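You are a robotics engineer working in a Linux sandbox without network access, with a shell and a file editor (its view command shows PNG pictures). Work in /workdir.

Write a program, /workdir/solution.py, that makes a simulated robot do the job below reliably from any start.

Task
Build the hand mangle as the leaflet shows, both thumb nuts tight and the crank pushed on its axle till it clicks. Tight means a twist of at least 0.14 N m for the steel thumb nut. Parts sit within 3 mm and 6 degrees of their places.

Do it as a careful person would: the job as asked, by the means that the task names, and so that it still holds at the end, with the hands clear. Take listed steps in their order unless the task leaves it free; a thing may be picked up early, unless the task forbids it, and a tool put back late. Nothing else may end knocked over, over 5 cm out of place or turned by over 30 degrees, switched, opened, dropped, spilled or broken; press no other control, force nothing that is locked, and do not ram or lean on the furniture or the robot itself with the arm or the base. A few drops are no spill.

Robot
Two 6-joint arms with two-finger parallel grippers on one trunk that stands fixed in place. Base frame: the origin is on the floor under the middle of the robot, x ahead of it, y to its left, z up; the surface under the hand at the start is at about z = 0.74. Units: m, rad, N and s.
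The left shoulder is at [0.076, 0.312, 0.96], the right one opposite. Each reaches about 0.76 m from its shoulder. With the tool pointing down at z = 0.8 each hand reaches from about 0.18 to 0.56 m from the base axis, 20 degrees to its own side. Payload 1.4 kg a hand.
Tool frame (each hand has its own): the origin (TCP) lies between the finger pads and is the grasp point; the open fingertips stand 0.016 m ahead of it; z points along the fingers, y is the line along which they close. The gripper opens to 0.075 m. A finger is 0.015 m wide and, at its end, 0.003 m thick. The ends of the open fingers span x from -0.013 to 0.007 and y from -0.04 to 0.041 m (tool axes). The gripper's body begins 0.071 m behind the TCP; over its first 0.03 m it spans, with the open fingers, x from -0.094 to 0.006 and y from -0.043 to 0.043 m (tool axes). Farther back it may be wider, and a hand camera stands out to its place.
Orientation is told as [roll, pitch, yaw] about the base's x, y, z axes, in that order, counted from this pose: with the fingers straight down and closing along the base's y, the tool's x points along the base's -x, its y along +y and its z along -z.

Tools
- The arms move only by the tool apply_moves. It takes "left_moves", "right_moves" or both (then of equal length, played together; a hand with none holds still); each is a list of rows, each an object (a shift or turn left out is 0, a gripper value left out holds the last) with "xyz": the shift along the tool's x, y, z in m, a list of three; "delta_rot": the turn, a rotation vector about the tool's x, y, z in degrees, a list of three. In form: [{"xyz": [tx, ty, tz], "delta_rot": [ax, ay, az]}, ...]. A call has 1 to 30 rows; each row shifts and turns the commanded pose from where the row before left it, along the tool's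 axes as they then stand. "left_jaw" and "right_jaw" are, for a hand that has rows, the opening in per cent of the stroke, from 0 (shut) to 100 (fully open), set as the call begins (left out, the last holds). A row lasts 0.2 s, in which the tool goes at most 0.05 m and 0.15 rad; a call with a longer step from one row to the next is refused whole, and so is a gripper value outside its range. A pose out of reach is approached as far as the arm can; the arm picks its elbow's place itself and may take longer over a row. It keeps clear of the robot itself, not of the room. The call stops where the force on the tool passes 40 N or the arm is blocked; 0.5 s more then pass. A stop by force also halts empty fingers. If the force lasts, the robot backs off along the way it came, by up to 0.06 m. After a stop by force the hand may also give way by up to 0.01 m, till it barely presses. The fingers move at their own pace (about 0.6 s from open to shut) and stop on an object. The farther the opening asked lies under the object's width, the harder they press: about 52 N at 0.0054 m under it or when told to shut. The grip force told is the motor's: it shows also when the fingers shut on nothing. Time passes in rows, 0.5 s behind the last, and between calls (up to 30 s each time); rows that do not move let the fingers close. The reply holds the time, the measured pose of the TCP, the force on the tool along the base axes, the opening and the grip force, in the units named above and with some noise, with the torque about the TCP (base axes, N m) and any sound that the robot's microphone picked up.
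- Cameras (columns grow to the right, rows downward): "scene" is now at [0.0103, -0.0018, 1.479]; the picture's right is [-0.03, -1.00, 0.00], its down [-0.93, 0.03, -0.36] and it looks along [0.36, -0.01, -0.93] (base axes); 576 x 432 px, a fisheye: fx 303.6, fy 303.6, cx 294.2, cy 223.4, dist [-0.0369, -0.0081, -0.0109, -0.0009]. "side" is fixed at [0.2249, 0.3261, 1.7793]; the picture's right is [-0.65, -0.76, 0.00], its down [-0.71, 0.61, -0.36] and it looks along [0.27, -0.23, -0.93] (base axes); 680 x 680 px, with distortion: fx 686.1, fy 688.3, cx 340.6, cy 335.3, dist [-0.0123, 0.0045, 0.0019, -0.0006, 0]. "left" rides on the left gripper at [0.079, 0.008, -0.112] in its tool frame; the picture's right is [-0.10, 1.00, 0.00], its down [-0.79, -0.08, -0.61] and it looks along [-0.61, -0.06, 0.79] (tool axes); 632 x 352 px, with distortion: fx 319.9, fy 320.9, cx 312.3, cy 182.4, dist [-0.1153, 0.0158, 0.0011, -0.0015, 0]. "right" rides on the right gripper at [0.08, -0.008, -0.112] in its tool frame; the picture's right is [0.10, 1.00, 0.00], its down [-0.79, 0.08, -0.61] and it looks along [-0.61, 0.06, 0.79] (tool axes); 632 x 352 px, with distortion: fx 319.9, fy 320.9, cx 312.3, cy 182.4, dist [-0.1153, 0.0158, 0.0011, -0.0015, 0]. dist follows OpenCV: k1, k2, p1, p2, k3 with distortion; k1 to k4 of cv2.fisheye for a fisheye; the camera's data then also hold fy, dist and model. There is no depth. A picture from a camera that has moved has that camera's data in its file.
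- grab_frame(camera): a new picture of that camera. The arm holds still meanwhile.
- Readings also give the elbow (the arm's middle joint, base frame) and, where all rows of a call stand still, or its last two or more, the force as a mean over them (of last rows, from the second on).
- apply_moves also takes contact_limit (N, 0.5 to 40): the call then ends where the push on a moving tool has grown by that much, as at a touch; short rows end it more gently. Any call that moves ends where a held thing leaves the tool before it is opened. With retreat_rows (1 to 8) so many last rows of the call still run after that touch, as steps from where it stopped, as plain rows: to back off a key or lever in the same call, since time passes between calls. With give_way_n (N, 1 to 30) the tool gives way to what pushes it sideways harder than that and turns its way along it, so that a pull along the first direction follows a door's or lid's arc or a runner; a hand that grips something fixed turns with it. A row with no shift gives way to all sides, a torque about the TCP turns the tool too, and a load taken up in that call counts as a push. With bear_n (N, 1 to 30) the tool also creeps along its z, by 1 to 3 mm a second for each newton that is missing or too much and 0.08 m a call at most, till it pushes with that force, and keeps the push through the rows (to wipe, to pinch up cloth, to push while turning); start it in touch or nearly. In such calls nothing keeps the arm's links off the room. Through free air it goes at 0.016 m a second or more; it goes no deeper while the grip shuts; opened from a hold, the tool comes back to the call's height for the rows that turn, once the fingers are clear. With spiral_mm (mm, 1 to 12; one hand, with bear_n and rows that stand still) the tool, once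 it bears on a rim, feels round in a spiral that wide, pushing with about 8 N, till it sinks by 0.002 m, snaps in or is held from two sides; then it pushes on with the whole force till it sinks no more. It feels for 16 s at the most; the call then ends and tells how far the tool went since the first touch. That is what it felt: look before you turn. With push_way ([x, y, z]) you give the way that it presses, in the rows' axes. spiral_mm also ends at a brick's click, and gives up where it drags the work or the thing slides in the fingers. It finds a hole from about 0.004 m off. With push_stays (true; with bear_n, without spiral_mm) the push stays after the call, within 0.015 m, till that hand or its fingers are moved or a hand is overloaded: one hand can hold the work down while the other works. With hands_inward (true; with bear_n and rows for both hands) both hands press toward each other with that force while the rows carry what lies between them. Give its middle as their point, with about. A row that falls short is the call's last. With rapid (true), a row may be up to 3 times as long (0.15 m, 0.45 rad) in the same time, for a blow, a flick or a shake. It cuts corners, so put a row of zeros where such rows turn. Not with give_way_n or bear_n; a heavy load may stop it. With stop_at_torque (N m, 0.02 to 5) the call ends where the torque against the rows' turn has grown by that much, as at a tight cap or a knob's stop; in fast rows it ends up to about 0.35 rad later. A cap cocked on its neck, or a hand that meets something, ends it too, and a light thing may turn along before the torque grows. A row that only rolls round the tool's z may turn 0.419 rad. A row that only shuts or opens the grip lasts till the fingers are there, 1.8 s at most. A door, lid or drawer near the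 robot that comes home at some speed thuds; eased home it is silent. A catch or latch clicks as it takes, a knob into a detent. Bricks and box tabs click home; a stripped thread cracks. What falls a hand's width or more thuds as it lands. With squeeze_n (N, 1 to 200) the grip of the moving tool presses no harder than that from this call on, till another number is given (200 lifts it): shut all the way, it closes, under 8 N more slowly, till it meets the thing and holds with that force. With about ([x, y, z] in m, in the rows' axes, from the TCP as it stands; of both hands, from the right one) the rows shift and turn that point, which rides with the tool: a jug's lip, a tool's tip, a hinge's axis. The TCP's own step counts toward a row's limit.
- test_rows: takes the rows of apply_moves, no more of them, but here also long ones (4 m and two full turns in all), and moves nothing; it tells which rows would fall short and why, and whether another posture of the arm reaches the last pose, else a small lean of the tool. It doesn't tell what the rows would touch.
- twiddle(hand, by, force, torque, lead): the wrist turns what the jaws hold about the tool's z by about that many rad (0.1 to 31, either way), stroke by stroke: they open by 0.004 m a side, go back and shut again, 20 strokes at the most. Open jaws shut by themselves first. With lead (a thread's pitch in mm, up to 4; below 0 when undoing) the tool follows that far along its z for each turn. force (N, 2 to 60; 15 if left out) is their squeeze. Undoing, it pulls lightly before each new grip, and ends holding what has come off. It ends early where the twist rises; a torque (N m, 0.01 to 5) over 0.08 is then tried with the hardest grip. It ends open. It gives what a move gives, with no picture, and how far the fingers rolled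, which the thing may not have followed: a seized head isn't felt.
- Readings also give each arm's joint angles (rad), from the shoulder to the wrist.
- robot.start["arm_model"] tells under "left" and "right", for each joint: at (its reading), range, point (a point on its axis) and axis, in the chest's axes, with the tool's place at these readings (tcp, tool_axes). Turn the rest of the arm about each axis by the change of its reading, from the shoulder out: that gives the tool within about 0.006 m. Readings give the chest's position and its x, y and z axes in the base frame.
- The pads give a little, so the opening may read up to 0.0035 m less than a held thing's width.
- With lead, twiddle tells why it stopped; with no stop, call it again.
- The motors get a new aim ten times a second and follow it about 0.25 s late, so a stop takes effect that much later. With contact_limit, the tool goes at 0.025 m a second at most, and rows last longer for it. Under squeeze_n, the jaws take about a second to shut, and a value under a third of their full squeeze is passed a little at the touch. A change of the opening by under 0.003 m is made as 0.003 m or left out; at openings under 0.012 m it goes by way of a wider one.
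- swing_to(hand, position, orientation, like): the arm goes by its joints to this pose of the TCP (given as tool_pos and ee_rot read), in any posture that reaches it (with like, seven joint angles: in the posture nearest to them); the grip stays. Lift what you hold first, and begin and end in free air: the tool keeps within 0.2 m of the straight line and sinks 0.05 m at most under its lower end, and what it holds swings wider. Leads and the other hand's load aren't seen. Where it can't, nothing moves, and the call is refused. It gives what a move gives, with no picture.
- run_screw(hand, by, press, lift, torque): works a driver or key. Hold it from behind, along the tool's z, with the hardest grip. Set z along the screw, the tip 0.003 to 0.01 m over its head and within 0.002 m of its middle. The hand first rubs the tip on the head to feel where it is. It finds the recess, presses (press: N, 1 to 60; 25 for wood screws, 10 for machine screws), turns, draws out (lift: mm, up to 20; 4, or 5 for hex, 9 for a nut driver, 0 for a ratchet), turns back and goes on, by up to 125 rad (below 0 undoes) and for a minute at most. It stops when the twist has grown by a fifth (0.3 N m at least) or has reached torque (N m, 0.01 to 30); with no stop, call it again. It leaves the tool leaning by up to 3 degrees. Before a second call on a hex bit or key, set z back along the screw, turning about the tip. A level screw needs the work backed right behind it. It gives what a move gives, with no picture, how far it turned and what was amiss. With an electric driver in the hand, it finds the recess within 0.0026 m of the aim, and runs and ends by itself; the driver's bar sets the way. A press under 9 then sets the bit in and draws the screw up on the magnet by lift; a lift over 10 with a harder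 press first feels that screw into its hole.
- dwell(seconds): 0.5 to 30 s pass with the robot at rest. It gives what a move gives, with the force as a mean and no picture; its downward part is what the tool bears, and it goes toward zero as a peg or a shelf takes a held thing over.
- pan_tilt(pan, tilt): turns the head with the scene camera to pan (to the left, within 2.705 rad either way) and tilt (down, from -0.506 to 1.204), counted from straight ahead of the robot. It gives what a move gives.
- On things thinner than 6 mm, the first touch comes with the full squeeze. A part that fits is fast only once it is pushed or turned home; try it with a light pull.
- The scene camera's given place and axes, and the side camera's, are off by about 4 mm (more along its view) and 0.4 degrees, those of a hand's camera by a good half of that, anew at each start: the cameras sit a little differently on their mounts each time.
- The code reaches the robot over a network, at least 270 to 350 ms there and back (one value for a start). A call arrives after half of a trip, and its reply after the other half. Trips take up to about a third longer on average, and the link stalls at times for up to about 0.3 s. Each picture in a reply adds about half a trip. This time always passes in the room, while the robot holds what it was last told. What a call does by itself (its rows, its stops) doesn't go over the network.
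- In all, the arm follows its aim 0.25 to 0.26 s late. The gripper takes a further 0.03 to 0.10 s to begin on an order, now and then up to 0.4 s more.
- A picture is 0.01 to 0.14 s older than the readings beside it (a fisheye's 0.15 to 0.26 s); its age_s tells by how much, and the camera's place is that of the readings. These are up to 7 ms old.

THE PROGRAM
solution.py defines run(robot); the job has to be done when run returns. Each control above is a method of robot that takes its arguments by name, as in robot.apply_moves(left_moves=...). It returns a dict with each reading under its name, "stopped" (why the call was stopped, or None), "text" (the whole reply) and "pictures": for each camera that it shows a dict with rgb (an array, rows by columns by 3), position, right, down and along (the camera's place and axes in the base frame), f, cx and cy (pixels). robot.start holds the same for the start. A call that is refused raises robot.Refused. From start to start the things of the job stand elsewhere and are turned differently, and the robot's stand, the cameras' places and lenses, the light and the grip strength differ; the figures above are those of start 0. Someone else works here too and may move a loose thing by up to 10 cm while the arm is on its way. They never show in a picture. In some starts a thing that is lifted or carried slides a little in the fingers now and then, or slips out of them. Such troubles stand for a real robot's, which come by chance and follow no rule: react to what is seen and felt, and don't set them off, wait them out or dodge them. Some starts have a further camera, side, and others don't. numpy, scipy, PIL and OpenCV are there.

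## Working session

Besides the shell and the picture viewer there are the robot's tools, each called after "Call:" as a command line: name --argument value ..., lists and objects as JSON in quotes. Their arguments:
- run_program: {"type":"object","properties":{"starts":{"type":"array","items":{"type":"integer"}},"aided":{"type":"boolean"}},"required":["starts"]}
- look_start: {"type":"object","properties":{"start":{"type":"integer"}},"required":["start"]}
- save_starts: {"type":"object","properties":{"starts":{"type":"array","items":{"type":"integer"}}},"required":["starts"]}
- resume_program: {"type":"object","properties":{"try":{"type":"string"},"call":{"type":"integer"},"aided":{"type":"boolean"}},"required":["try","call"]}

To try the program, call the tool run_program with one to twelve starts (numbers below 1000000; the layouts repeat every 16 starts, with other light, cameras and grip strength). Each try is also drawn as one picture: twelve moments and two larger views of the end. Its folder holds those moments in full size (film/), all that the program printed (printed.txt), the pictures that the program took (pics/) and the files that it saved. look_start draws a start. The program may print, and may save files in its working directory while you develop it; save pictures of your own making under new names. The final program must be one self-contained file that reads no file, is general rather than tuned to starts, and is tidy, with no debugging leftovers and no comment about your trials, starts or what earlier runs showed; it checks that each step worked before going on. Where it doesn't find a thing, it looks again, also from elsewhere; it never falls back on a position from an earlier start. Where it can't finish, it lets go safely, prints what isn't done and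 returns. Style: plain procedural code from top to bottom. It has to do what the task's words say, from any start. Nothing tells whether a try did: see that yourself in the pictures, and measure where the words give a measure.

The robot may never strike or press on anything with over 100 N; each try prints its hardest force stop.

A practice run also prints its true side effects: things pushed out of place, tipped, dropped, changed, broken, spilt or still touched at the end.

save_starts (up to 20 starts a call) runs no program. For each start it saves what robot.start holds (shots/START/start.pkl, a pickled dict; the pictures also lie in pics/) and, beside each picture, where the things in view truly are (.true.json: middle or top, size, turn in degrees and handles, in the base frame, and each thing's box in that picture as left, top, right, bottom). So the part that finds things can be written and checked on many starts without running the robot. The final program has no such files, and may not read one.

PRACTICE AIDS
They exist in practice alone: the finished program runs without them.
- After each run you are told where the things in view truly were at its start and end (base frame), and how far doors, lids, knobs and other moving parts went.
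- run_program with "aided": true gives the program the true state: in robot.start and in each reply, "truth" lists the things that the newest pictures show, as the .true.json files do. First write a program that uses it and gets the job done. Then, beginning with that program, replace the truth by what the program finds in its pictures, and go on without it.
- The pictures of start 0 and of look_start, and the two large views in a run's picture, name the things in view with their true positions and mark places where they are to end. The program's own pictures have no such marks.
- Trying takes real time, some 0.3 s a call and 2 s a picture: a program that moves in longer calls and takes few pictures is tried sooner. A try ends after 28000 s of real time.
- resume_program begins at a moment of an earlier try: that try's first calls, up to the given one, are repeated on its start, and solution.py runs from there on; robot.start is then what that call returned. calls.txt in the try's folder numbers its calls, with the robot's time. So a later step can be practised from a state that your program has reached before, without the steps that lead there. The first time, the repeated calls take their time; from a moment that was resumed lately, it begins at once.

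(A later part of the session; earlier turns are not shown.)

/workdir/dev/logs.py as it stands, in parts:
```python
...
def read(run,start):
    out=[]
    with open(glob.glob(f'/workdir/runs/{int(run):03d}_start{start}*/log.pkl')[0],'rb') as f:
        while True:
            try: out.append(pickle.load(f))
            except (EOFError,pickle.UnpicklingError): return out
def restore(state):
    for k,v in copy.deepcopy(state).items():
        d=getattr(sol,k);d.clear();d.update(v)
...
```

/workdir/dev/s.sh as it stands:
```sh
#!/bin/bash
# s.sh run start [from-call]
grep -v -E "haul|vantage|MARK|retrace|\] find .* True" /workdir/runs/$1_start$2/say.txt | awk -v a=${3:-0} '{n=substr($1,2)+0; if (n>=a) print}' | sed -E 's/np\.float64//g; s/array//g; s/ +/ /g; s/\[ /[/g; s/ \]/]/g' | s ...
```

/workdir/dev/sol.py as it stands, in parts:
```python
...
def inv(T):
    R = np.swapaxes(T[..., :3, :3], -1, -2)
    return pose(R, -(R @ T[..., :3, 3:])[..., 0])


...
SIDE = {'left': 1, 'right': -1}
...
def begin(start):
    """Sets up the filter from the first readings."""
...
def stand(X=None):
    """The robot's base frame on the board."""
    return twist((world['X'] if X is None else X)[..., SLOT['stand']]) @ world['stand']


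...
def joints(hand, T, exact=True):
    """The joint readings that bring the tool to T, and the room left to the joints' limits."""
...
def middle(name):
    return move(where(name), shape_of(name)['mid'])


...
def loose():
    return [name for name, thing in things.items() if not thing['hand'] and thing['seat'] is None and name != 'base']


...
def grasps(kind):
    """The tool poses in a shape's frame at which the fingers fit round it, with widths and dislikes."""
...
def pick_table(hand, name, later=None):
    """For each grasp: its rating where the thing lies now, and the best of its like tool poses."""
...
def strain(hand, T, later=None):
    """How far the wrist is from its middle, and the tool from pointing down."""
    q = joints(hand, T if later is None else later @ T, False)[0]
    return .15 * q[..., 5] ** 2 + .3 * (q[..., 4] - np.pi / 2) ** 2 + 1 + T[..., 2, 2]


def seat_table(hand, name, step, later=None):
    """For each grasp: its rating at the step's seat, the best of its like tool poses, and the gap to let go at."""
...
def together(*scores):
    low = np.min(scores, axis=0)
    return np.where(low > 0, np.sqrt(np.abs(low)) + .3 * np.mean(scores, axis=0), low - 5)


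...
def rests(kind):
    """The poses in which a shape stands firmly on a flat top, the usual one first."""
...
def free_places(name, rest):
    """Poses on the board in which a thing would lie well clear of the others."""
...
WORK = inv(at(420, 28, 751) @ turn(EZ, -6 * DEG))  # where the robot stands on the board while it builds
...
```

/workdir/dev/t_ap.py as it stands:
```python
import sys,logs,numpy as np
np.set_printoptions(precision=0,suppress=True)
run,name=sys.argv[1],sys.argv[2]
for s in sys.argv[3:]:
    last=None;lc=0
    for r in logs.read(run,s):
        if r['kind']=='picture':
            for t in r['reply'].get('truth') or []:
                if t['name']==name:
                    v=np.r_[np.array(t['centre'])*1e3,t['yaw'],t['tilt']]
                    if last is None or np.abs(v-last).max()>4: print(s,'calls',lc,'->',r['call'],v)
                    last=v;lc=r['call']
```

```bash
cd /workdir/dev && cat t_n.py t_w.py t_k.py logs.py | head -90
```

```text
"""overlay sheet of logged pictures: t_n.py run start call[,call..] [zoom] [box] - belief as it was after the picture"""
import sys,numpy as np,sol,logs,draw,copy
L=logs.read(sys.argv[1],sys.argv[2]);calls=[int(c) for c in sys.argv[3].split(',')];z=float(sys.argv[4]) if len(sys.argv)>4 else 1
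box=eval(sys.argv[5]) if len(sys.argv)>5 else None
P=[r for r in L if r['kind']=='picture'];ims=[]
for c in calls:
    r=[r for r in P if r['call']>=c][0];logs.restore(r['state']);sol.album.clear()
    pic=sol.look(logs.Tape(r),r['camera']) if r['camera']!='scene' else sol.digest(sol.take_picture(logs.Tape(r),'scene'))
    print(r['call'],round(pic['match'],2),{k:(round(float(m),2),round(a)) for k,(m,a) in pic['matches'].items()})
    ims.append(draw.label(draw.overlay(pic,z,box=box),str(r['call'])))
draw.sheet(ims,max(1,min(len(ims),int(1300/ims[0].shape[1]))))
"""crops round a true board point in all hand pictures of a run up to a call: t_w.py run start x,y,z lastcall [half]"""
import sys,numpy as np,sol,logs,draw,cv2
from sol import *
L=logs.read(sys.argv[1],sys.argv[2]);p=np.array(eval(sys.argv[3]))*1e-3;h=int(sys.argv[5]) if len(sys.argv)>5 else 36
a,b=([0]+[int(c) for c in sys.argv[4].split('-')])[-2:]
ims=[]
for r in L:
    if r['kind']=='picture' and r['camera']!='scene' and a<=r['call']<=b:
        logs.restore(r['state']);pic=take_picture(logs.Tape(r),r['camera']);digest(pic)
        C=move(inv(camera(pic)),p)
        if in_picture(pic,C,5):
            u,v=project(pic,C).round().astype(int);im=np.pad(pic['rgb'][...,::-1],((h,h),(h,h),(0,0)))[v:v+2*h,u:u+2*h]
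            ims.append(draw.label(cv2.resize(im,(216,216),interpolation=cv2.INTER_CUBIC),f"{r['call']} d{np.linalg.norm(C):.2f}"))
draw.sheet(ims[:18],6)
"""list the calls of a run: t_k.py run start first last"""
import sys,numpy as np,sol,logs
np.set_printoptions(precision=1,suppress=True,linewidth=200)
L=logs.read(sys.argv[1],sys.argv[2]);a,b=int(sys.argv[3]),int(sys.argv[4])
for r in L:
    if r['kind']=='picture': logs.restore(r['state'])
    if not a<=r['call']<=b: continue
    if r['kind']=='move':
        R=r['reply'];hs=[k[:-6] for k in r['rows']] or [r['options'].get('hand','left')]
        s=f"{r['call']:3d} {r['time']:6.1f} {r['name'][:5]} "
        for h in hs:
            q=sol.inverse(h,sol.read_tool(R,h))[0]
            if sol.arms: sol.arms[h]['q']=q;sol.arms[h]['aim']=r['aims'][h];p=sol.tool(h)[:3,3]*1e3
            else: p=0
            s+=f"{h[0]} n{len(r['rows'].get(h+'_moves',[]))} p{p} lag{((q-r['aims'][h])*1e3).round().astype(int)} F{np.array(R[h+'_contact_force'])} o{R[h+'_opening']*1e3:.1f} g{R[h+'_gripper_force']:.0f} "
        print(s,{k:(round(v,1) if isinstance(v,float) else v) for k,v in r['options'].items() if k not in('like','position','orientation')} or '',R['stopped'] or '')
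    elif r['kind']=='picture': print(f"{r['call']:3d} {r['time']:6.1f} PIC",r['camera'])
import pickle,glob,numpy as np,copy
import sol
def read(run,start):
    out=[]
    with open(glob.glob(f'/workdir/runs/{int(run):03d}_start{start}*/log.pkl')[0],'rb') as f:
        while True:
            try: out.append(pickle.load(f))
            except (EOFError,pickle.UnpicklingError): return out
def restore(state):
    for k,v in copy.deepcopy(state).items():
        d=getattr(sol,k);d.clear();d.update(v)
class Tape:
    """hands recorded pictures to take_picture"""
    def __init__(s,rec=None): s.rec=rec
    def grab_frame(s,camera): return s.rec['reply']
    def pan_tilt(s,**k): return s.last
    def dwell(s,**k): return s.last
def replay(L):
    """re-runs the belief over a survey log; yields each hand picture before it is digested"""
    sol.begin(L[0]['reply']);tape=Tape()
    for rec in L[1:]:
        if rec['kind']=='move':
            sol.note(rec['reply']);tape.last=rec['reply']
            for h,a in rec['aims'].items(): sol.arms[h]['aim']=a
        elif rec['kind']=='picture':
            tape.rec=rec
            if rec['camera']=='scene': sol.find_board(tape)
            else: yield sol.take_picture(tape,rec['camera'])
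NAMES={'drip pan':'pan','side frame':'frame','lower bearing':'lower_bearing','upper bearing':'upper_bearing','rubber buffer':'buffer','lower roller':'lower_roller','upper roller':'upper_roller','pressure bar':'bar','feed apron':'apron','steel thumb nut':'nut','mangle crank':'crank'}
def layout(s):
    """true middles on the board at the start: (kind, middle, yaw, tilt), and the board origin"""
    import json
    out=[]
    for f in glob.glob(f'/workdir/shots/{s%16}/pics/*.true.json'):
        for t in json.load(open(f))['things']:
            if t['name'] in NAMES and not any(o['centre']==t['centre'] for o in out): out.append(t)
    o=np.array([t['centre'] for t in out if t['name']=='pressure bar'][0])+[.19,.01,-.015]
    return [(NAMES[t['name']],np.array(t['centre'])-o,t['yaw'],t['tilt']) for t in out],o
```

```bash
cd /workdir/dev && python3 t_k.py 17 27 232 249 | cut -c1-170; python3 t_n.py 17 27 232,240,270,285 1.0
```

```text
232  586.2 PIC right
233  588.6 apply r n3 p[ -11.4 -329.1   70.6] lag[  6  23  15 -10  10 -13] F[ 0.3 -0.1 -1.1] o69.4 g0   
234  591.6 apply r n11 p[ -10.  -332.    50.4] lag[ -4 -20  -6   6 -11 -11] F[ 0.  -1.1  0.3] o69.4 g0  {'right_jaw': 92.8} 
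235  591.6 PIC right
236  595.5 apply r n13 p[  -9.5 -330.1   22.3] lag[ -4 -19  -8   6 -11 -13] F[ 0.  -1.2  1.7] o69.4 g0   
237  597.7 apply r n6 p[  -9.3 -330.4   22. ] lag[ -5 -18  -8   5 -11 -13] F[ 1.1 -0.4  4.1] o55.3 g55  {'right_jaw': 0.0, 'squeeze_n': 200} 
238  599.8 apply r n6 p[ -10.2 -330.    55.6] lag[ -4  30  12  -9 -12 -10] F[ 0.   0.4 -2.4] o55.3 g55   
239  601.2 apply r n3 p[  -7.7 -330.3   57. ] lag[ -5  25  14  -9 -12  12] F[-0.2  0.9 -2.4] o55.3 g55   
240  601.2 PIC right
241  605.8 apply r n12 p[  -1.1 -330.8   28. ] lag[ -6 -15  -8   0  -7 -10] F[ 0.6 -0.7  0.3] o55.3 g54   
242  607.6 apply r n5 p[  -2.  -330.6   24.9] lag[ -6 -30 -14  23  12  17] F[-0.3 -0.4  5.6] o55.3 g55   
243  609.0 dwell l n0 p[-184.3  476.   261.2] lag[ -3  12   4 -12   2   0] F[ 0.9 -0.5 -0.3] o58.4 g0  {'seconds': 0.6} 
244  610.4 apply r n3 p[  -2.9 -331.    33.7] lag[ -6  28  14 -11  12  14] F[-0.2 -0.3 -1.2] o55.3 g55   
245  612.1 apply r n3 p[  -2.  -329.4   54.4] lag[-4 27 12 -9 11 15] F[-1.3 -0.4 -1.7] o55.3 g55   
246  612.1 PIC right
247  616.1 apply r n11 p[  -1.9 -328.5   29.2] lag[ -4 -17  -6   0  -6 -10] F[ 0.2  0.2 -0.5] o55.3 g54   
248  617.9 apply r n5 p[  -1.7 -328.8   25.1] lag[  3 -32 -13  22  -7  -9] F[-0.9  0.6  5.7] o55.3 g55   
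249  619.3 dwell l n0 p[-184.1  476.2  261.9] lag[-3 13  0 -9  2  0] F[-0.4  0.2  0. ] o58.4 g0  {'seconds': 0.6} 
232 0.62 {'board': (0.79, 90), 'pan': (0.65, 109), 'apron': (0.48, 82)}
240 0.54 {'board': (0.7, 90), 'pan': (0.54, 105), 'apron': (0.44, 83)}
270 0.55 {'board': (0.77, 99), 'base': (0.78, 2), 'pan': (0.48, 102), 'apron': (0.43, 80)}
285 0.59 {'board': (0.61, 111), 'pan': (0.59, 129), 'crank': (0.5, 8), 'apron': (0.66, 73)}
```

View /workdir/v/a.png

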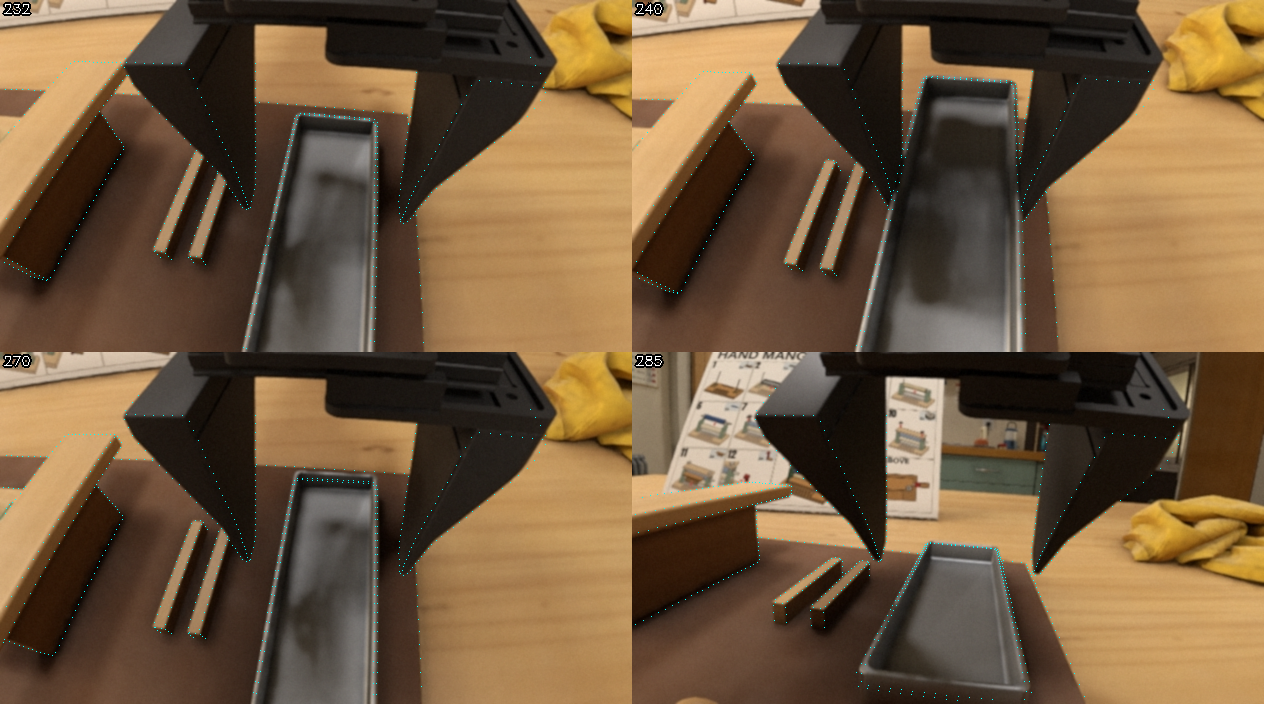

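```bash
cd /workdir && c() { sed -E 's/np\.float64//g; s/array//g; s/ +/ /g' | cut -c1-${1:-150}; }; dev/s.sh 017 26 | grep -v "pick True" | head -32 | c 170; dev/s.sh 017 29 | grep -v "pick True" | head -8 | c 170; cd dev; python3 t_k.py 17 26 145 152 | cut -c1-170;  python3 t_n.py 17 26 146,149 1.0; cp ../v/a.png ../v/b.png; python3 t_n.py 17 29 66,70 1.0; python3 -c "
import cv2,numpy as np
cv2.imwrite('../v/a.png',np.vstack([cv2.imread('../v/b.png'),cv2.imread('../v/a.png')]))"
```

```text
[41 124s] STAGE apron [0. -255. 27.8] up [0. 0. 1.] ('right', 6.8, ([-136., 182., 0.]), ([0., 0., 1.]), 49, 49)
[55 168s] laid [-134.2 180.1 27.8] true [-134. 180. 28.] yaw 0.0 tilt 0 e [-0.2 0.1 -0.2]
[55 168s] STAGE upper_bearing_1 [-246.4 -164.9 13.9] up [-0. 0. 1.] ('right', 6.7, ([-72., -330., 0.]), ([0., 0., 1.]), 0, 0)
[69 204s] laid [-73.5 -331.4 13.9] true [-73. -331. 14.] yaw -60.0 tilt 0 e [-0.5 -0.4 -0.1]
[69 204s] STAGE upper_bearing_2 [-243.8 117.2 13.9] up [0. 0. 1.] ('right', 6.3, ([-104., -170., 0.]), ([0., 0., 1.]), 10, 10)
[85 246s] laid [-105.1 -169.8 13.9] true [-105. -170. 14.] yaw 0.0 tilt 0 e [-0.1 0.2 -0.1]
[85 246s] STAGE nut_2 [-268.7 -283.4 -2.5] up [0. 0. 1.] ('right', 6.5, ([-40., -170., 0.]), ([0., 0., 1.]), 10, 10)
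[94 273s] STOPPED apply_moves stopped in row 9 (right hand): the held thing left the tool
[94 273s] Stopped in lay_down stopped in row 9 (right hand): the held thing left the tool
[95 274s] freed
[100 286s] STAGE buffer_1 [-270.2 29. -3.] up [-0. -0. 1.] ('left', 6.3, ([-200., -170., 0.]), ([0., 0., 1.]), 20, 20)
[115 331s] laid [-199.8 -170.4 8.] true [-200. -170. 8.] yaw -98.0 tilt 0 e [0.2 -0.4 0.]
[115 331s] STAGE buffer_2 [-265.6 -91.6 -1.1] up [0.3 0.9 -0.2] ('right', 5.5, ([-200. , -258. , 10.1]), ([-1., 0., 0.]), 12, 0)
[131 375s] laid [-190.7 -277.6 10.1] true [-191. -277. 9.] yaw 179.0 tilt 98 e [0.3 -0.6 1.1]
[131 375s] STAGE buffer_2 [-190.7 -277.6 10.1] up [-1. 0. -0.1] ('right', 5.9, ([56., -202., 0.]), ([0., 0., 1.]), 26, 50)
[145 410s] laid [56.3 -203.5 8.] true [55. -204. 8.] yaw 142.0 tilt 180 e [1.3 0.5 -0.]
[151 432s] Stopped in drag_board no hold on the board
[155 438s] freed
[162 457s] Stopped in drag_board no hold on the board
[166 463s] freed
[172 478s] Stopped in drag_board no hold on the board
[176 485s] freed
[197 530s] DRAG True 7.996683347006974 [539.9 19.2 752.6 0. 0. 1.] [545. 20. 751.]
[31 62s] STAGE apron [0.2 -254.9 27.9] up [0. -0. 1.] None
[31 62s] STAGE upper_bearing_1 [-263.1 45.9 7.8] up [-0.6 -0. 0.8] ('left', 6.5, ([-168., 150., 0.]), ([0., 0., 1.]), 4, 30)
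[48 139s] laid [-169.4 151. 13.9] true [-169. 151. 14.] yaw -90.0 tilt 0 e [-0.4 -0. -0.1]
[48 139s] STAGE buffer_2 [-240.1 -255. 8.] up [0. 0. 1.] ('right', 6.6, ([-200., -266., 0.]), ([0., 0., 1.]), 0, 0)
[63 181s] laid [-201.3 -267. 8.] true [-201. -267. 8.] yaw -18.0 tilt 0 e [-0.3 0. 0.]
[63 181s] STAGE apron [-0.1 -255.3 27.8] up [0. 0. 1.] None
[71 211s] STOPPED apply_moves stopped in row 8 (right hand): the force on the tool passed its limit at 44 N
[71 211s] Stopped in drag_board stopped in row 8 (right hand): the force on the tool passed its limit at 44 N
145  409.9 PIC right
146  419.6 apply r n20 p[-245.8 -536.7  258.4] lag[  2  17  18 -19 -12 -14] F[ 0.1  0.  -0.2] o34.0 g0   
147  422.9 apply l n12 p[-123.4  339.5   68.6] lag[ -9 -11 -17   6  -2  11] F[-0.3  0.3  0.1] o34.0 g0   
148  425.7 apply l n10 p[-125.   340.3   47.1] lag[ -9 -14 -15   6  -4  -9] F[ 0.1 -0.8  1.3] o57.1 g0  {'left_jaw': 75.5} 
149  425.7 PIC left
150  429.8 apply l n13 p[-124.7  341.5   18.1] lag[-10  -9 -23  13  -6  -9] F[ 0.  -0.7  1.4] o57.1 g0   
151  431.7 apply l n4 p[-124.8  340.    17.7] lag[ -9 -10 -19   9 -11  -6] F[1.  0.2 4.8] o44.6 g58  {'left_jaw': 0.0, 'squeeze_n': 200} 
152  433.1 dwell l n0 p[-124.8  340.    17.7] lag[ -9 -10 -19   9 -11  -6] F[0.2 1.4 4.4] o44.6 g57  {'seconds': 0.6} 
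149 0.61 {'board': (0.57, 104), 'base': (0.61, 35), 'frame_1': (0.79, 55), 'lower_roller': (0.63, 118), 'upper_roller': (0.55, 83), 'apron': (0.68, 34)}
149 0.61 {'board': (0.57, 104), 'base': (0.61, 35), 'frame_1': (0.79, 55), 'lower_roller': (0.63, 118), 'upper_roller': (0.55, 83), 'apron': (0.68, 34)}
67 0.69 {'board': (0.59, 132), 'base': (0.61, 44), 'frame_1': (0.84, 69), 'lower_roller': (0.64, 118), 'upper_roller': (0.64, 85), 'upper_bearing_1': (0.96, 8), 'upper_bearing_2': (0.86, 140)}
83 0.7 {'board': (0.62, 144), 'base': (0.64, 44), 'frame_1': (0.8, 83), 'lower_roller': (0.69, 126), 'upper_roller': (0.65, 89), 'upper_bearing_1': (1.0, 6), 'upper_bearing_2': (0.84, 138)}
```

View /workdir/v/a.png

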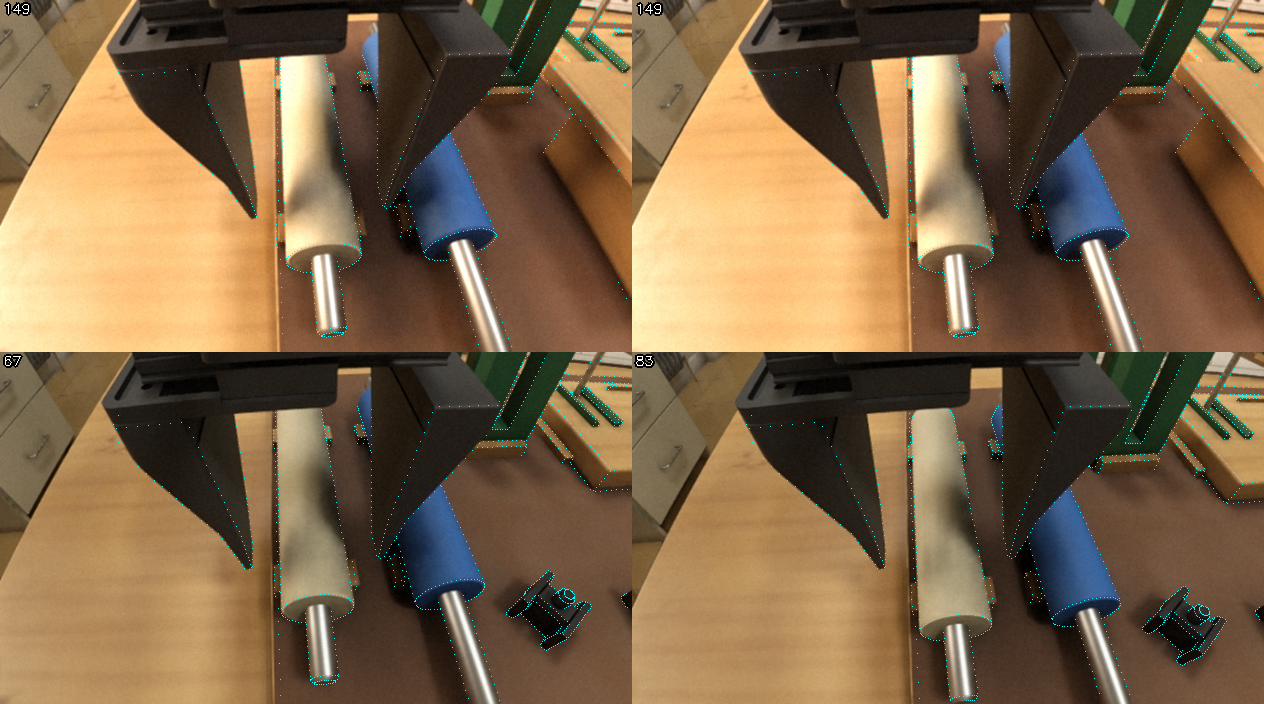

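```bash
cd /workdir/dev && cat > t_p.py <<'EOF'
"""state of a run at a call, for planning tests"""
import sys,logs,sol,time
from sol import *
np.set_printoptions(precision=2,suppress=True,linewidth=200)
def at_call(run,start,call):
    L=logs.read(run,start);begin(L[0]['reply'])
    r=[r for r in L if r['kind'] in('picture','mark') and r['call']<=call][-1];logs.restore(r['state']);return L
def tell():
    print({n:(middle(n)[:2]*1e3).round().astype(int).tolist() for n in loose()})
EOF
python3 - <<'EOF'
from t_p import *
at_call(17,29,63);tell();later=stand()@inv(WORK)
for h in SIDE:
    s,T=pick_table(h,'apron');print(h,s.max(),(s>0).sum())
R=rests('apron');print(len(R),[len(free_places('apron',r)[0]) for r in R])
P,g=free_places('apron',R[0]);print(np.unique((P[:,:2,3]*1e3).round(),axis=0).tolist())
print([seat_table(h,'apron',14,later)[0].max() for h in SIDE])
at_call(17,20,109);tell()
for h in SIDE:
    s,T=pick_table(h,'pan');print(h,s.max(),(s>0).sum())
at_call(17,27,232);tell()
G,w,d=grasps('pan')
s,T=pick_table('right','pan');t,U,_=seat_table('right','pan',0)
sc=together(s,t)-.5*d-.1*strain('right',U)-.05*strain('right',T)
for j in np.argsort(-sc)[:5]: print(sc[j].round(2),s[j].round(2),t[j].round(2),d[j].round(2),G[j,:3,3]*1e3,G[j,:3,2],joints('right',U[j],False)[1].round(2),strain('right',U[j]).round(2))
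print(np.sort(t)[::-1][:12])
EOF
```

```text
{'frame_1': [-20, 195], 'frame_2': [55, 195], 'lower_roller': [-66, 341], 'upper_roller': [-77, 277], 'bar': [-190, -10], 'pan': [8, -351], 'apron': [0, -255], 'crank': [-138, -240], 'upper_bearing_1': [-169, 151], 'upper_bearing_2': [-159, 223], 'lower_bearing_1': [-114, 19], 'lower_bearing_2': [-131, -48], 'nut_1': [-207, -203], 'nut_2': [-131, -335], 'buffer_1': [-97, -173], 'buffer_2': [-201, -267]}
left 1.0 70
right 1.0 542
2 [0, 0]
[]
[np.float64(1.0), np.float64(1.0)]
{'frame_1': [-20, 195], 'frame_2': [55, 195], 'lower_roller': [-66, 341], 'upper_roller': [-77, 277], 'bar': [-190, -10], 'pan': [86, -362], 'apron': [80, -236], 'crank': [-136, -240], 'upper_bearing_1': [-100, 228], 'upper_bearing_2': [-232, 267], 'lower_bearing_1': [-119, 72], 'lower_bearing_2': [-134, 148], 'nut_1': [-53, -158], 'nut_2': [-71, -330], 'buffer_1': [-117, -96], 'buffer_2': [-136, -329]}
left -1.0 0
right 1.0 72
{'frame_1': [-20, 195], 'frame_2': [55, 195], 'lower_roller': [-65, 341], 'upper_roller': [-76, 277], 'bar': [-190, -10], 'pan': [-10, -330], 'apron': [-9, -173], 'crank': [-137, -240], 'upper_bearing_1': [-108, 32], 'upper_bearing_2': [-202, 183], 'lower_bearing_1': [-138, 215], 'lower_bearing_2': [-62, 212], 'nut_1': [-135, -121], 'buffer_1': [-134, -7], 'buffer_2': [-141, -329], 'nut_2': [-139, 140]}
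0.34 1.0 0.27 0.73 [ -0. -40.  26.] [ 0. -0. -1.] 0.31 0.09
0.34 1.0 0.27 0.73 [-0. 40. 26.] [ 0. -0. -1.] 0.31 0.09
0.13 1.0 0.22 1.02 [-0. 60. 26.] [ 0. -0. -1.] 0.4 0.1
0.13 1.0 0.22 1.02 [ -0. -60.  26.] [ 0. -0. -1.] 0.4 0.1
0.04 1.0 0.06 0.69 [-0. 40. 22.] [ 0. -0. -1.] 0.32 0.09
[ 0.27  0.27  0.22  0.22  0.06  0.06  0.    0.   -0.09 -0.09 -0.13 -0.13]
```

```bash
cd /workdir && c() { sed -E 's/np\.float64//g; s/array//g; s/ +/ /g' | cut -c1-${1:-150}; }; for s in 16 17 18 21 22 24 30; do echo "== $s: $(grep -E "MARK (step|drag)" runs/017_start$s/say.txt | awk '{k=$4 $5; if (k!=p) printf "%s@%s ", $5, $2; p=k}' | tr -d ']')"; done; n=$(grep -m1 "PLAN 12" runs/017_start16/say.txt | sed -E 's/\[([0-9]+).*/\1/'); dev/s.sh 017 16 $n | grep -v "pick True" | sed -E 's/ tilt 0//; s/ e \[.*//' | c 150 | head -80
```

```text
== 16: 0@1068s 0@1146s 1@1204s 2@1270s 3@1333s 4@1388s 5@1462s 6@1545s 7@1603s 8@1678s 9@1801s 10@1861s 11@1916s 12@2016s 13@2103s nut_1@2199s nut_2@2562s nut_1@2897s 
== 17: 0@249s 0@342s 1@427s 2@497s 3@576s 4@645s 5@713s 6@823s 7@895s 8@995s 6@1093s 8@1175s 
== 18: 0@668s 0@753s 1@842s 2@923s 3@1480s 4@1588s 5@1655s 6@1771s 7@1841s 8@1935s 9@2022s 10@2088s 11@2182s 12@2266s 13@3109s 
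== 21: 0@685s 0@759s 1@879s 2@949s 3@1018s 4@1084s 5@1142s 6@1223s 7@1287s 8@1412s 9@1494s 10@1573s 11@1649s 
== 22: 0@320s 0@401s 1@532s 2@601s 3@682s 4@754s 5@815s 6@880s 7@932s 8@1010s 9@1092s 10@1188s 11@1250s 12@1319s 13@1479s nut_2@1667s nut_1@2179s nut_2@2504s 
== 24: 0@496s 0@581s 1@699s 2@1174s 3@1252s 4@1349s 5@1429s 6@1611s 7@1717s 8@2132s 9@2314s 
== 30: 0@281s 0@371s 1@568s 2@650s 3@719s 4@802s 5@884s 6@1190s 7@1257s 8@1377s 9@1730s 7@2380s 6@2458s 7@2534s 9@2789s 
[784 2016s] RELEASE bar True 1.6 true [-3.8 -7. 143.] yaw -96.0 tilt 2
[784 2016s] PLAN 12 nut_2 left score 1.21 w 24 drop 0.006500000000000001 lean 10 10
[806 2076s] lined [-0.5 -0.4 17.8] 0.7 [0.82, 0.55] true [17.7 87.7 174.] yaw -19.0
[809 2084s] sink 2.3 [-1. -0.4 7.8] 1.2
[811 2092s] wind -1 roll 1.50 [0.2 1.6 15.6]
[812 2099s] wind 1 roll -1.85 [-2. -0.2 14.7]
[816 2103s] RELEASE nut_2 True 1.0 true [17.6 88.7 164.] yaw 152.0
[816 2103s] PLAN 13 nut_1 right score -6.00 w 24 drop 0.0 lean 10 10
[816 2103s] STAGE nut_1 [-210.9 -218.1 8.7] up [0. 0. 1.] ('right', 6.9, ([-168., -138., 0.]), ([0., 0., 1.]), 10, 10)
[831 2141s] laid [-168.4 -138.6 8.5] true [-175.9 -140.3 8.] yaw -126.0
[831 2141s] PLAN 13 nut_1 right score 1.21 w 24 drop 0.006500000000000001 lean 10 10
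[846 2174s] lined [0.8 0.1 17.5] 0.8 [0.83, 0.58] true [-23.1 -103.6 175.] yaw -156.0
[847 2178s] sink 0.5 [0. 0.1 7.] 0.1
[849 2187s] wind -1 roll -1.88 [-1.1 -0.2 14.5]
[850 2194s] wind 1 roll 1.85 [-0.6 -1.5 14.]
[854 2199s] RELEASE nut_1 True 1.0 true [-24.1 -103.7 164.] yaw -12.0
[864 2231s] stroke 0 3.79 False tq [-3. 4. 3.] F [-2. -0.6 0.] o 24.1 h 5.8 true [-24.1 -103.7 164.] yaw -12.0
[870 2251s] stroke 0 3.80 False tq [-4. 11. 8.] F [-0.6 -1.3 0.5] o 23.8 h 5.2 true [-24.1 -103.7 164.] yaw -12.0
[876 2272s] stroke 0 3.80 False tq [-5. 2. 4.] F [-2. -1.2 0.1] o 23.8 h 4.6 true [-24.1 -103.7 164.] yaw -12.0
[883 2292s] stroke 0 3.79 False tq [0. 3. 6.] F [-2.9 -1.6 0.7] o 24.1 h 4.1 true [-24.1 -103.7 162.] yaw 60.0
[889 2313s] stroke 0 3.79 False tq [4. -7. 6.] F [-2.9 -2.1 0.1] o 24.3 h 3.5 true [-24.1 -103.7 162.] yaw 60.0
[895 2333s] stroke 0 3.79 False tq [0. 2. -1.] F [-2.6 -2.1 -0.5] o 24.2 h 2.9 true [-24.1 -103.7 162.] yaw 60.0
[902 2354s] stroke 0 3.80 False tq [-1. 2. 6.] F [-3.1 -1.5 0.2] o 23.7 h 2.4 true [-24.1 -103.7 160.] yaw 132.0
[908 2375s] stroke 0 3.79 False tq [2. -2. 4.] F [-1.6 -1.4 -0.1] o 23.9 h 1.8 true [-24.1 -103.7 160.] yaw 132.0
[914 2395s] stroke 0 3.77 False tq [0. 0. 21.] F [-1. -1.5 -0.4] o 23.9 h 1.2 true [-24.1 -103.7 160.] yaw 132.0
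[921 2420s] stroke 0 3.80 False tq [0. -1. 14.] F [-1.8 -1.6 0.9] o 23.8 h 0.6 true [-24.1 -103.7 158.] yaw -145.0
[927 2444s] stroke 0 3.80 False tq [3. -2. 11.] F [-2.4 -2.4 0.] o 23.8 h 0.0 true [-24.1 -103.7 158.] yaw -145.0
[934 2468s] stroke 0 3.79 False tq [-1. 0. 12.] F [-1.9 -1.8 -0.3] o 23.9 h 0.0 true [-24.1 -103.7 158.] yaw -145.0
[940 2487s] stroke 1 0.31 False tq [2. 2. 31.] F [-0.3 -0.9 1.1] o 23.4 h 0.7 true [-24.1 -103.7 158.] yaw -149.0
[945 2507s] stroke 0 3.81 False tq [1. -5. 9.] F [-2.9 -2.5 -0.9] o 23.9 h 0.1 true [-24.1 -103.7 158.] yaw -149.0
[950 2525s] stroke 1 0.31 False tq [7. -1. 25.] F [-2.1 -2.1 0.9] o 23.4 h 0.0 true [-24.1 -103.7 158.] yaw -149.0
[956 2546s] stroke 0 3.80 False tq [1. -1. 2.] F [-1.9 -2.2 0.1] o 24.1 h 0.1 true [-24.1 -103.7 158.] yaw -152.0
[959 2555s] STOPPED apply_moves stopped in row 4 (right hand): the torque grew by the amount asked
[961 2557s] stroke 1 0.01 True tq [-1. 4. 7.] F [0.5 -0.9 -0.3] o 23.9 h 0.1 true [-24.1 -103.7 158.] yaw -152.0
[965 2562s] TIGHTEN nut_1 True true [-24.1 -103.7 158.] yaw -152.0
[975 2594s] stroke 0 3.24 False tq [9. 8. 6.] F [-3.2 1.6 -0.1] o 24.1 h 6.0 true [17.6 88.7 164.] yaw 151.0
[980 2612s] stroke 0 3.25 False tq [10. 17. 4.] F [-1.6 2.8 -0.3] o 23.8 h 5.5 true [17.6 88.7 164.] yaw 151.0
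[985 2630s] stroke 0 3.29 False tq [5. 2. 2.] F [-3.7 1.7 -0.6] o 23.9 h 5.0 true [17.6 88.7 164.] yaw 151.0
[991 2649s] stroke 0 3.25 False tq [6. 5. 5.] F [-1.2 1. -0.7] o 24.2 h 4.6 true [17.6 88.7 162.] yaw -48.0
[996 2667s] stroke 0 3.26 False tq [5. 8. 6.] F [-2.3 1.7 0.3] o 24.2 h 4.1 true [17.6 88.7 162.] yaw -48.0
[1001 2684s] stroke 0 3.26 False tq [9. 9. 5.] F [-2.8 0.5 -0.3] o 23.9 h 3.6 true [17.6 88.7 162.] yaw -48.0
[1007 2703s] stroke 0 3.26 False tq [7. 9. 0.] F [-3.3 1.6 0.3] o 23.7 h 3.1 true [17.6 88.7 161.] yaw 112.0
[1012 2721s] stroke 0 3.26 False tq [6. 5. 3.] F [-2.4 1.5 -0.1] o 24.1 h 2.5 true [17.6 88.7 161.] yaw 112.0
[1017 2739s] stroke 0 3.25 False tq [2. -1. 2.] F [-1.8 1.1 0.7] o 24.2 h 2.0 true [17.6 88.7 161.] yaw 112.0
[1023 2758s] stroke 0 3.26 False tq [3. 7. 5.] F [-1.8 1. -0.1] o 24.1 h 1.4 true [17.6 88.7 159.] yaw -87.0
[1028 2777s] stroke 0 3.26 False tq [2. -7. 10.] F [-2.7 0.8 0.2] o 23.8 h 0.9 true [17.6 88.7 159.] yaw -87.0
[1033 2798s] stroke 0 3.27 False tq [-1. -1. 15.] F [-1.6 -0.1 0.8] o 23.8 h 0.4 true [17.6 88.7 159.] yaw -87.0
[1039 2820s] stroke 0 3.26 False tq [3. -2. 14.] F [-3.1 1.3 -0.5] o 23.8 h 0.3 true [17.6 88.7 158.] yaw -13.0
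[1044 2840s] stroke 0 3.26 False tq [5. -5. 15.] F [-3.5 1.1 0.4] o 23.8 h 0.0 true [17.6 88.7 158.] yaw -13.0
[1049 2858s] stroke 1 0.31 False tq [7. -10. 28.] F [-2. 0. -0.5] o 24.1 h 0.0 true [17.6 88.7 158.] yaw -13.0
[1055 2878s] stroke 0 3.28 False tq [2. -3. 6.] F [-4.4 0.8 -0.2] o 24.1 h 0.2 true [17.6 88.7 158.] yaw -19.0
[1058 2889s] STOPPED apply_moves stopped in row 12 (left hand): the torque grew by the amount asked
[1060 2892s] stroke 1 0.10 True tq [3. 1. 6.] F [-0.6 0.1 0.1] o 23.4 h 0.2 true [17.6 88.7 158.] yaw -19.0
[1064 2897s] TIGHTEN nut_2 True true [17.6 88.7 158.] yaw -19.0
[1074 2928s] stroke 1 0.31 False tq [6. 2. 25.] F [-1.1 -1.1 0.3] o 23.4 h 1.2 true [-24.1 -103.7 158.] yaw -152.0
[1079 2948s] stroke 0 3.80 False tq [-2. -1. 7.] F [-2.7 -2.1 -0.5] o 23.9 h 0.6 true [-24.1 -103.7 158.] yaw -152.0
[1085 2972s] stroke 0 3.81 False tq [1. -2. 7.] F [-2.9 -2. 0.3] o 23.9 h 0.0 true [-24.1 -103.7 158.] yaw -152.0
[1085 2972s] OUT OF TIME
```

```bash
cd /workdir && c() { sed -E 's/np\.float64//g; s/array//g; s/ +/ /g' | cut -c1-${1:-150}; }; n=$(grep -m1 "PLAN 12" runs/017_start22/say.txt | sed -E 's/\[([0-9]+).*/\1/'); dev/s.sh 017 22 $n | grep -v "pick True" | sed -E 's/ tilt 0//; s/ e \[.*//; s/F \[[^]]*\] o [0-9.]+//; s/true \[[^ ]+ [^ ]+ /z /' | c 130 | awk '/stroke 0 .* False/{n++; if (n%3) next} {print}' | head -70
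```

```text
[557 1319s] RELEASE bar True 0.7 z 142.] yaw -96.0 tilt 1
[557 1319s] PLAN 12 nut_2 right score -6.00 w 24 drop 0.0 lean 1 0
[557 1319s] STAGE nut_2 [-11.1 -330.5 8.4] up [0. -0. 1.] ('right', 6.3, ([-168., -138., 0.]), ([0., 0., 1.]), 1, 0)
[573 1360s] laid [-169.5 -139.4 8.5] z 8.] yaw 22.0
[573 1360s] PLAN 12 nut_2 left score 1.21 w 24 drop 0.006500000000000001 lean 10 10
[596 1421s] lined [-0.2 0.1 16.5] 0.3 [0.84, 0.63] z 173.] yaw 83.0
[598 1426s] sink 4.8 [-1.5 0.8 10.3] 1.7
[603 1434s] lined [0.9 0. 0.] [1.2 0.3 17.1] 1.3 [0.85, 0.69] z 174.] yaw 83.0
[605 1439s] sink 4.9 [-1.6 1.3 10.5] 2.1
[614 1454s] lined [0. -1.2 0.] [0.2 -0.3 17.3] 0.4 [0.82, 0.61] z 175.] yaw 84.0
[615 1458s] sink 0.9 [0.2 -0.3 7.4] 0.4
[617 1467s] wind -1 roll 1.80 [-0.3 1.3 14.9]
[619 1475s] wind 1 roll -1.94 [-0.9 -1.3 14.3]
[623 1479s] RELEASE nut_2 True 1.0 z 164.] yaw -131.0
[623 1479s] PLAN 13 nut_1 right score 1.20 w 24 drop 0.006500000000000001 lean 10 10
[647 1538s] lined [0.4 0.7 19.1] 0.8 [0.85, 0.59] z 176.] yaw -83.0
[649 1544s] sink 4.2 [-1.4 -0.9 9.7] 1.7
[657 1557s] lined [-0.3 -0.6 0.] [-0. -0.3 17.1] 0.4 [0.81, 0.47] z 174.] yaw -83.0
[659 1563s] sink 4.5 [-0. -1.5 10.1] 1.5
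[665 1575s] lined [-1.5 0. 0.] [-1.5 -0.4 17.5] 1.6 [0.8, 0.58] z 175.] yaw -83.0
[667 1581s] sink 4.5 [-2.9 -1. 10.] 3.1
[673 1592s] lined [1.2 -0.9 0.] [1.6 -0.9 18.] 1.8 [0.84, 0.51] z 175.] yaw -83.0
[675 1598s] sink 4.8 [1.6 -2.8 10.3] 3.3
[681 1610s] lined [-0.6 1.5 0.] [-0.9 1.5 17.8] 1.8 [0.82, 0.48] z 175.] yaw -83.0 tilt 1
[683 1616s] sink 4.7 [-2. 1.2 10.2] 2.4
[692 1633s] lined [-0.3 -1.8 0.] [-0.4 -1.5 16.3] 1.6 [0.83, 0.6] z 174.] yaw -83.0 tilt 1
[694 1638s] sink 4.7 [-1.5 -1.4 10.3] 2.1
[698 1643s] lined [1.5 1.2 0.] [1.7 1. 15.] 2.1 [0.8, 0.5] z 172.] yaw -84.0 tilt 1
[699 1647s] sink 0.6 [-0.5 0.5 7.1] 0.7
[701 1656s] wind -1 roll -1.85 [-0.7 -0.9 14.5]
[702 1663s] wind 1 roll 1.87 [-0. -1.3 13.7]
[706 1667s] RELEASE nut_1 True 1.1 z 164.] yaw 60.0
[728 1739s] stroke 0 3.52 False tq [2. -2. 8.] h 4.7 z 164.] yaw -131.0
[747 1798s] stroke 0 3.51 False tq [6. 9. 5.] h 3.0 z 162.] yaw -15.0
[766 1857s] stroke 0 3.52 False tq [-1. -11. 5.] h 1.3 z 160.] yaw 101.0
[777 1895s] STOPPED apply_moves stopped in row 16 (left hand): the torque grew by the amount asked
[779 1897s] stroke 0 1.67 True tq [-3. -2. -9.] h 0.5 z 159.] yaw -142.0
[784 1912s] stroke 1 0.30 False tq [-10. 1. 31.] h 0.5 z 159.] yaw -142.0
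[796 1954s] stroke 0 3.53 False tq [0. 2. 11.] h 0.0 z 158.] yaw 87.0
[808 1994s] stroke 1 0.32 False tq [6. -8. 7.] h 0.7 z 158.] yaw 86.0
[818 2030s] stroke 1 0.33 False tq [3. -3. 7.] h 0.1 z 158.] yaw 86.0
[824 2052s] stroke 0 3.51 False tq [-2. -1. 16.] h 0.0 z 158.] yaw 83.0
[829 2068s] stroke 1 0.32 False tq [-3. -1. 11.] h 0.0 z 158.] yaw 83.0
[840 2105s] stroke 1 0.33 False tq [3. -7. 12.] h 0.5 z 158.] yaw 83.0
[850 2142s] stroke 1 0.32 False tq [7. -6. 11.] h 0.0 z 158.] yaw 83.0
[856 2163s] stroke 0 3.51 False tq [0. -1. 17.] h 0.1 z 158.] yaw 83.0
[859 2172s] STOPPED apply_moves stopped in row 5 (left hand): the torque grew by the amount asked
[861 2174s] stroke 1 0.00 True tq [2. -4. 8.] h 0.1 z 158.] yaw 83.0
[865 2179s] TIGHTEN nut_2 True z 158.] yaw 83.0
[891 2259s] stroke 0 3.80 False tq [-8. 8. 4.] h 4.7 z 164.] yaw 60.0
[910 2321s] stroke 0 3.79 False tq [8. -12. 4.] h 3.0 z 162.] yaw 128.0
[930 2384s] stroke 0 3.79 False tq [-2. 1. 18.] h 1.2 z 160.] yaw -158.0
[947 2444s] STOPPED apply_moves stopped in row 4 (right hand): the torque grew by the amount asked
[949 2446s] stroke 0 0.07 True tq [0. -1. -7.] h 0.1 z 158.] yaw -76.0
[955 2463s] stroke 1 0.30 False tq [5. 6. 37.] h 0.3 z 158.] yaw -79.0
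[960 2482s] stroke 0 3.79 False tq [-1. 1. 25.] h 0.0 z 158.] yaw -79.0
[963 2497s] STOPPED apply_moves stopped in row 22 (right hand): the torque grew by the amount asked
[965 2500s] stroke 1 0.21 True tq [2. 1. 2.] h 0.0 z 158.] yaw -79.0
[969 2504s] TIGHTEN nut_1 True z 158.] yaw -84.0
[979 2534s] stroke 1 0.31 False tq [0. 0. 10.] h 0.9 z 158.] yaw 83.0
[983 2553s] OUT OF TIME
```

```bash
cd /workdir && c() { sed -E 's/np\.float64//g; s/array//g; s/ +/ /g' | cut -c1-${1:-150}; }; n=$(grep -m1 "PLAN 12" runs/017_start18/say.txt | sed -E 's/\[([0-9]+).*/\1/'); dev/s.sh 017 18 $n | grep -v "pick True" | sed -E 's/ tilt 0//' | c 150 | head -64
```

```text
[931 2266s] RELEASE bar True 1.3 true [1. 0. 141.] yaw -96.0 e [-0.7 -0. 1.2]
[931 2266s] PLAN 12 nut_2 left score -5.94 w 24 drop 0.006500000000000001 lean 20 20
[931 2266s] STAGE nut_2 [-201.3 -170.4 8.6] up [-0. -0. 1.] ('left', 6.4, ([-168., -138., 0.]), ([0., 0., 1.]), 10, 10)
[940 2299s] STOPPED apply_moves stopped in row 15 (left hand): the held thing left the tool
[940 2299s] Stopped in lay_down stopped in row 15 (left hand): the held thing left the tool
[941 2300s] freed
[1048 2643s] find nut_2 False False None
[1048 2643s] PLAN 12 nut_1 right score -6.00 w 24 drop 0.0 lean 0 0
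[1048 2643s] STAGE nut_1 [55.4 -200.4 8.6] up [-0. 0. 1.] ('right', 6.3, ([-136., -138., 0.]), ([0., 0., 1.]), 0, 0)
[1064 2682s] laid [-134.8 -134.2 8.5] true [-133.8 -133.8 8.] yaw 89.0 e [-1.1 -0.4 0.5]
[1169 3022s] find nut_2 False False None
[1169 3022s] PLAN 12 nut_1 left score 1.21 w 24 drop 0.006500000000000001 lean 10 10
[1190 3080s] lined [-0. 0.7 17.6] 0.8 [0.85, 0.48] true [17.9 97.3 174.] yaw 121.0 e [-0.6 0.2 1.1]
[1193 3088s] sink 2.0 [-0.3 0.6 7.5] 0.7
[1195 3097s] wind -1 roll 1.83 [-0.9 1.5 15.3]
[1196 3104s] wind 1 roll -1.94 [-1.6 -0.5 14.7]
[1200 3109s] RELEASE nut_1 True 1.0 true [17.9 97.3 164.] yaw -94.0 e [-0.8 -0.6 0.]
[1306 3460s] find nut_2 False False None
[1393 3748s] OUT OF TIME
```

```bash
cd /workdir/dev && python3 t_ap.py 17 'steel thumb nut' 18 | tail -5 | cut -c1-200; python3 t_w.py 17 18 -201,-150,12 941-1048 30
```

```text
18 calls 1387 -> 1387 [ 209. -104.  764.   87.   90.]
18 calls 1387 -> 1390 [453. 117. 915. -94.   0.]
18 calls 1390 -> 1390 [ 209. -104.  764.   87.   90.]
18 calls 1390 -> 1393 [453. 117. 915. -94.   0.]
18 calls 1393 -> 1393 [ 209. -104.  764.   87.   90.]
```

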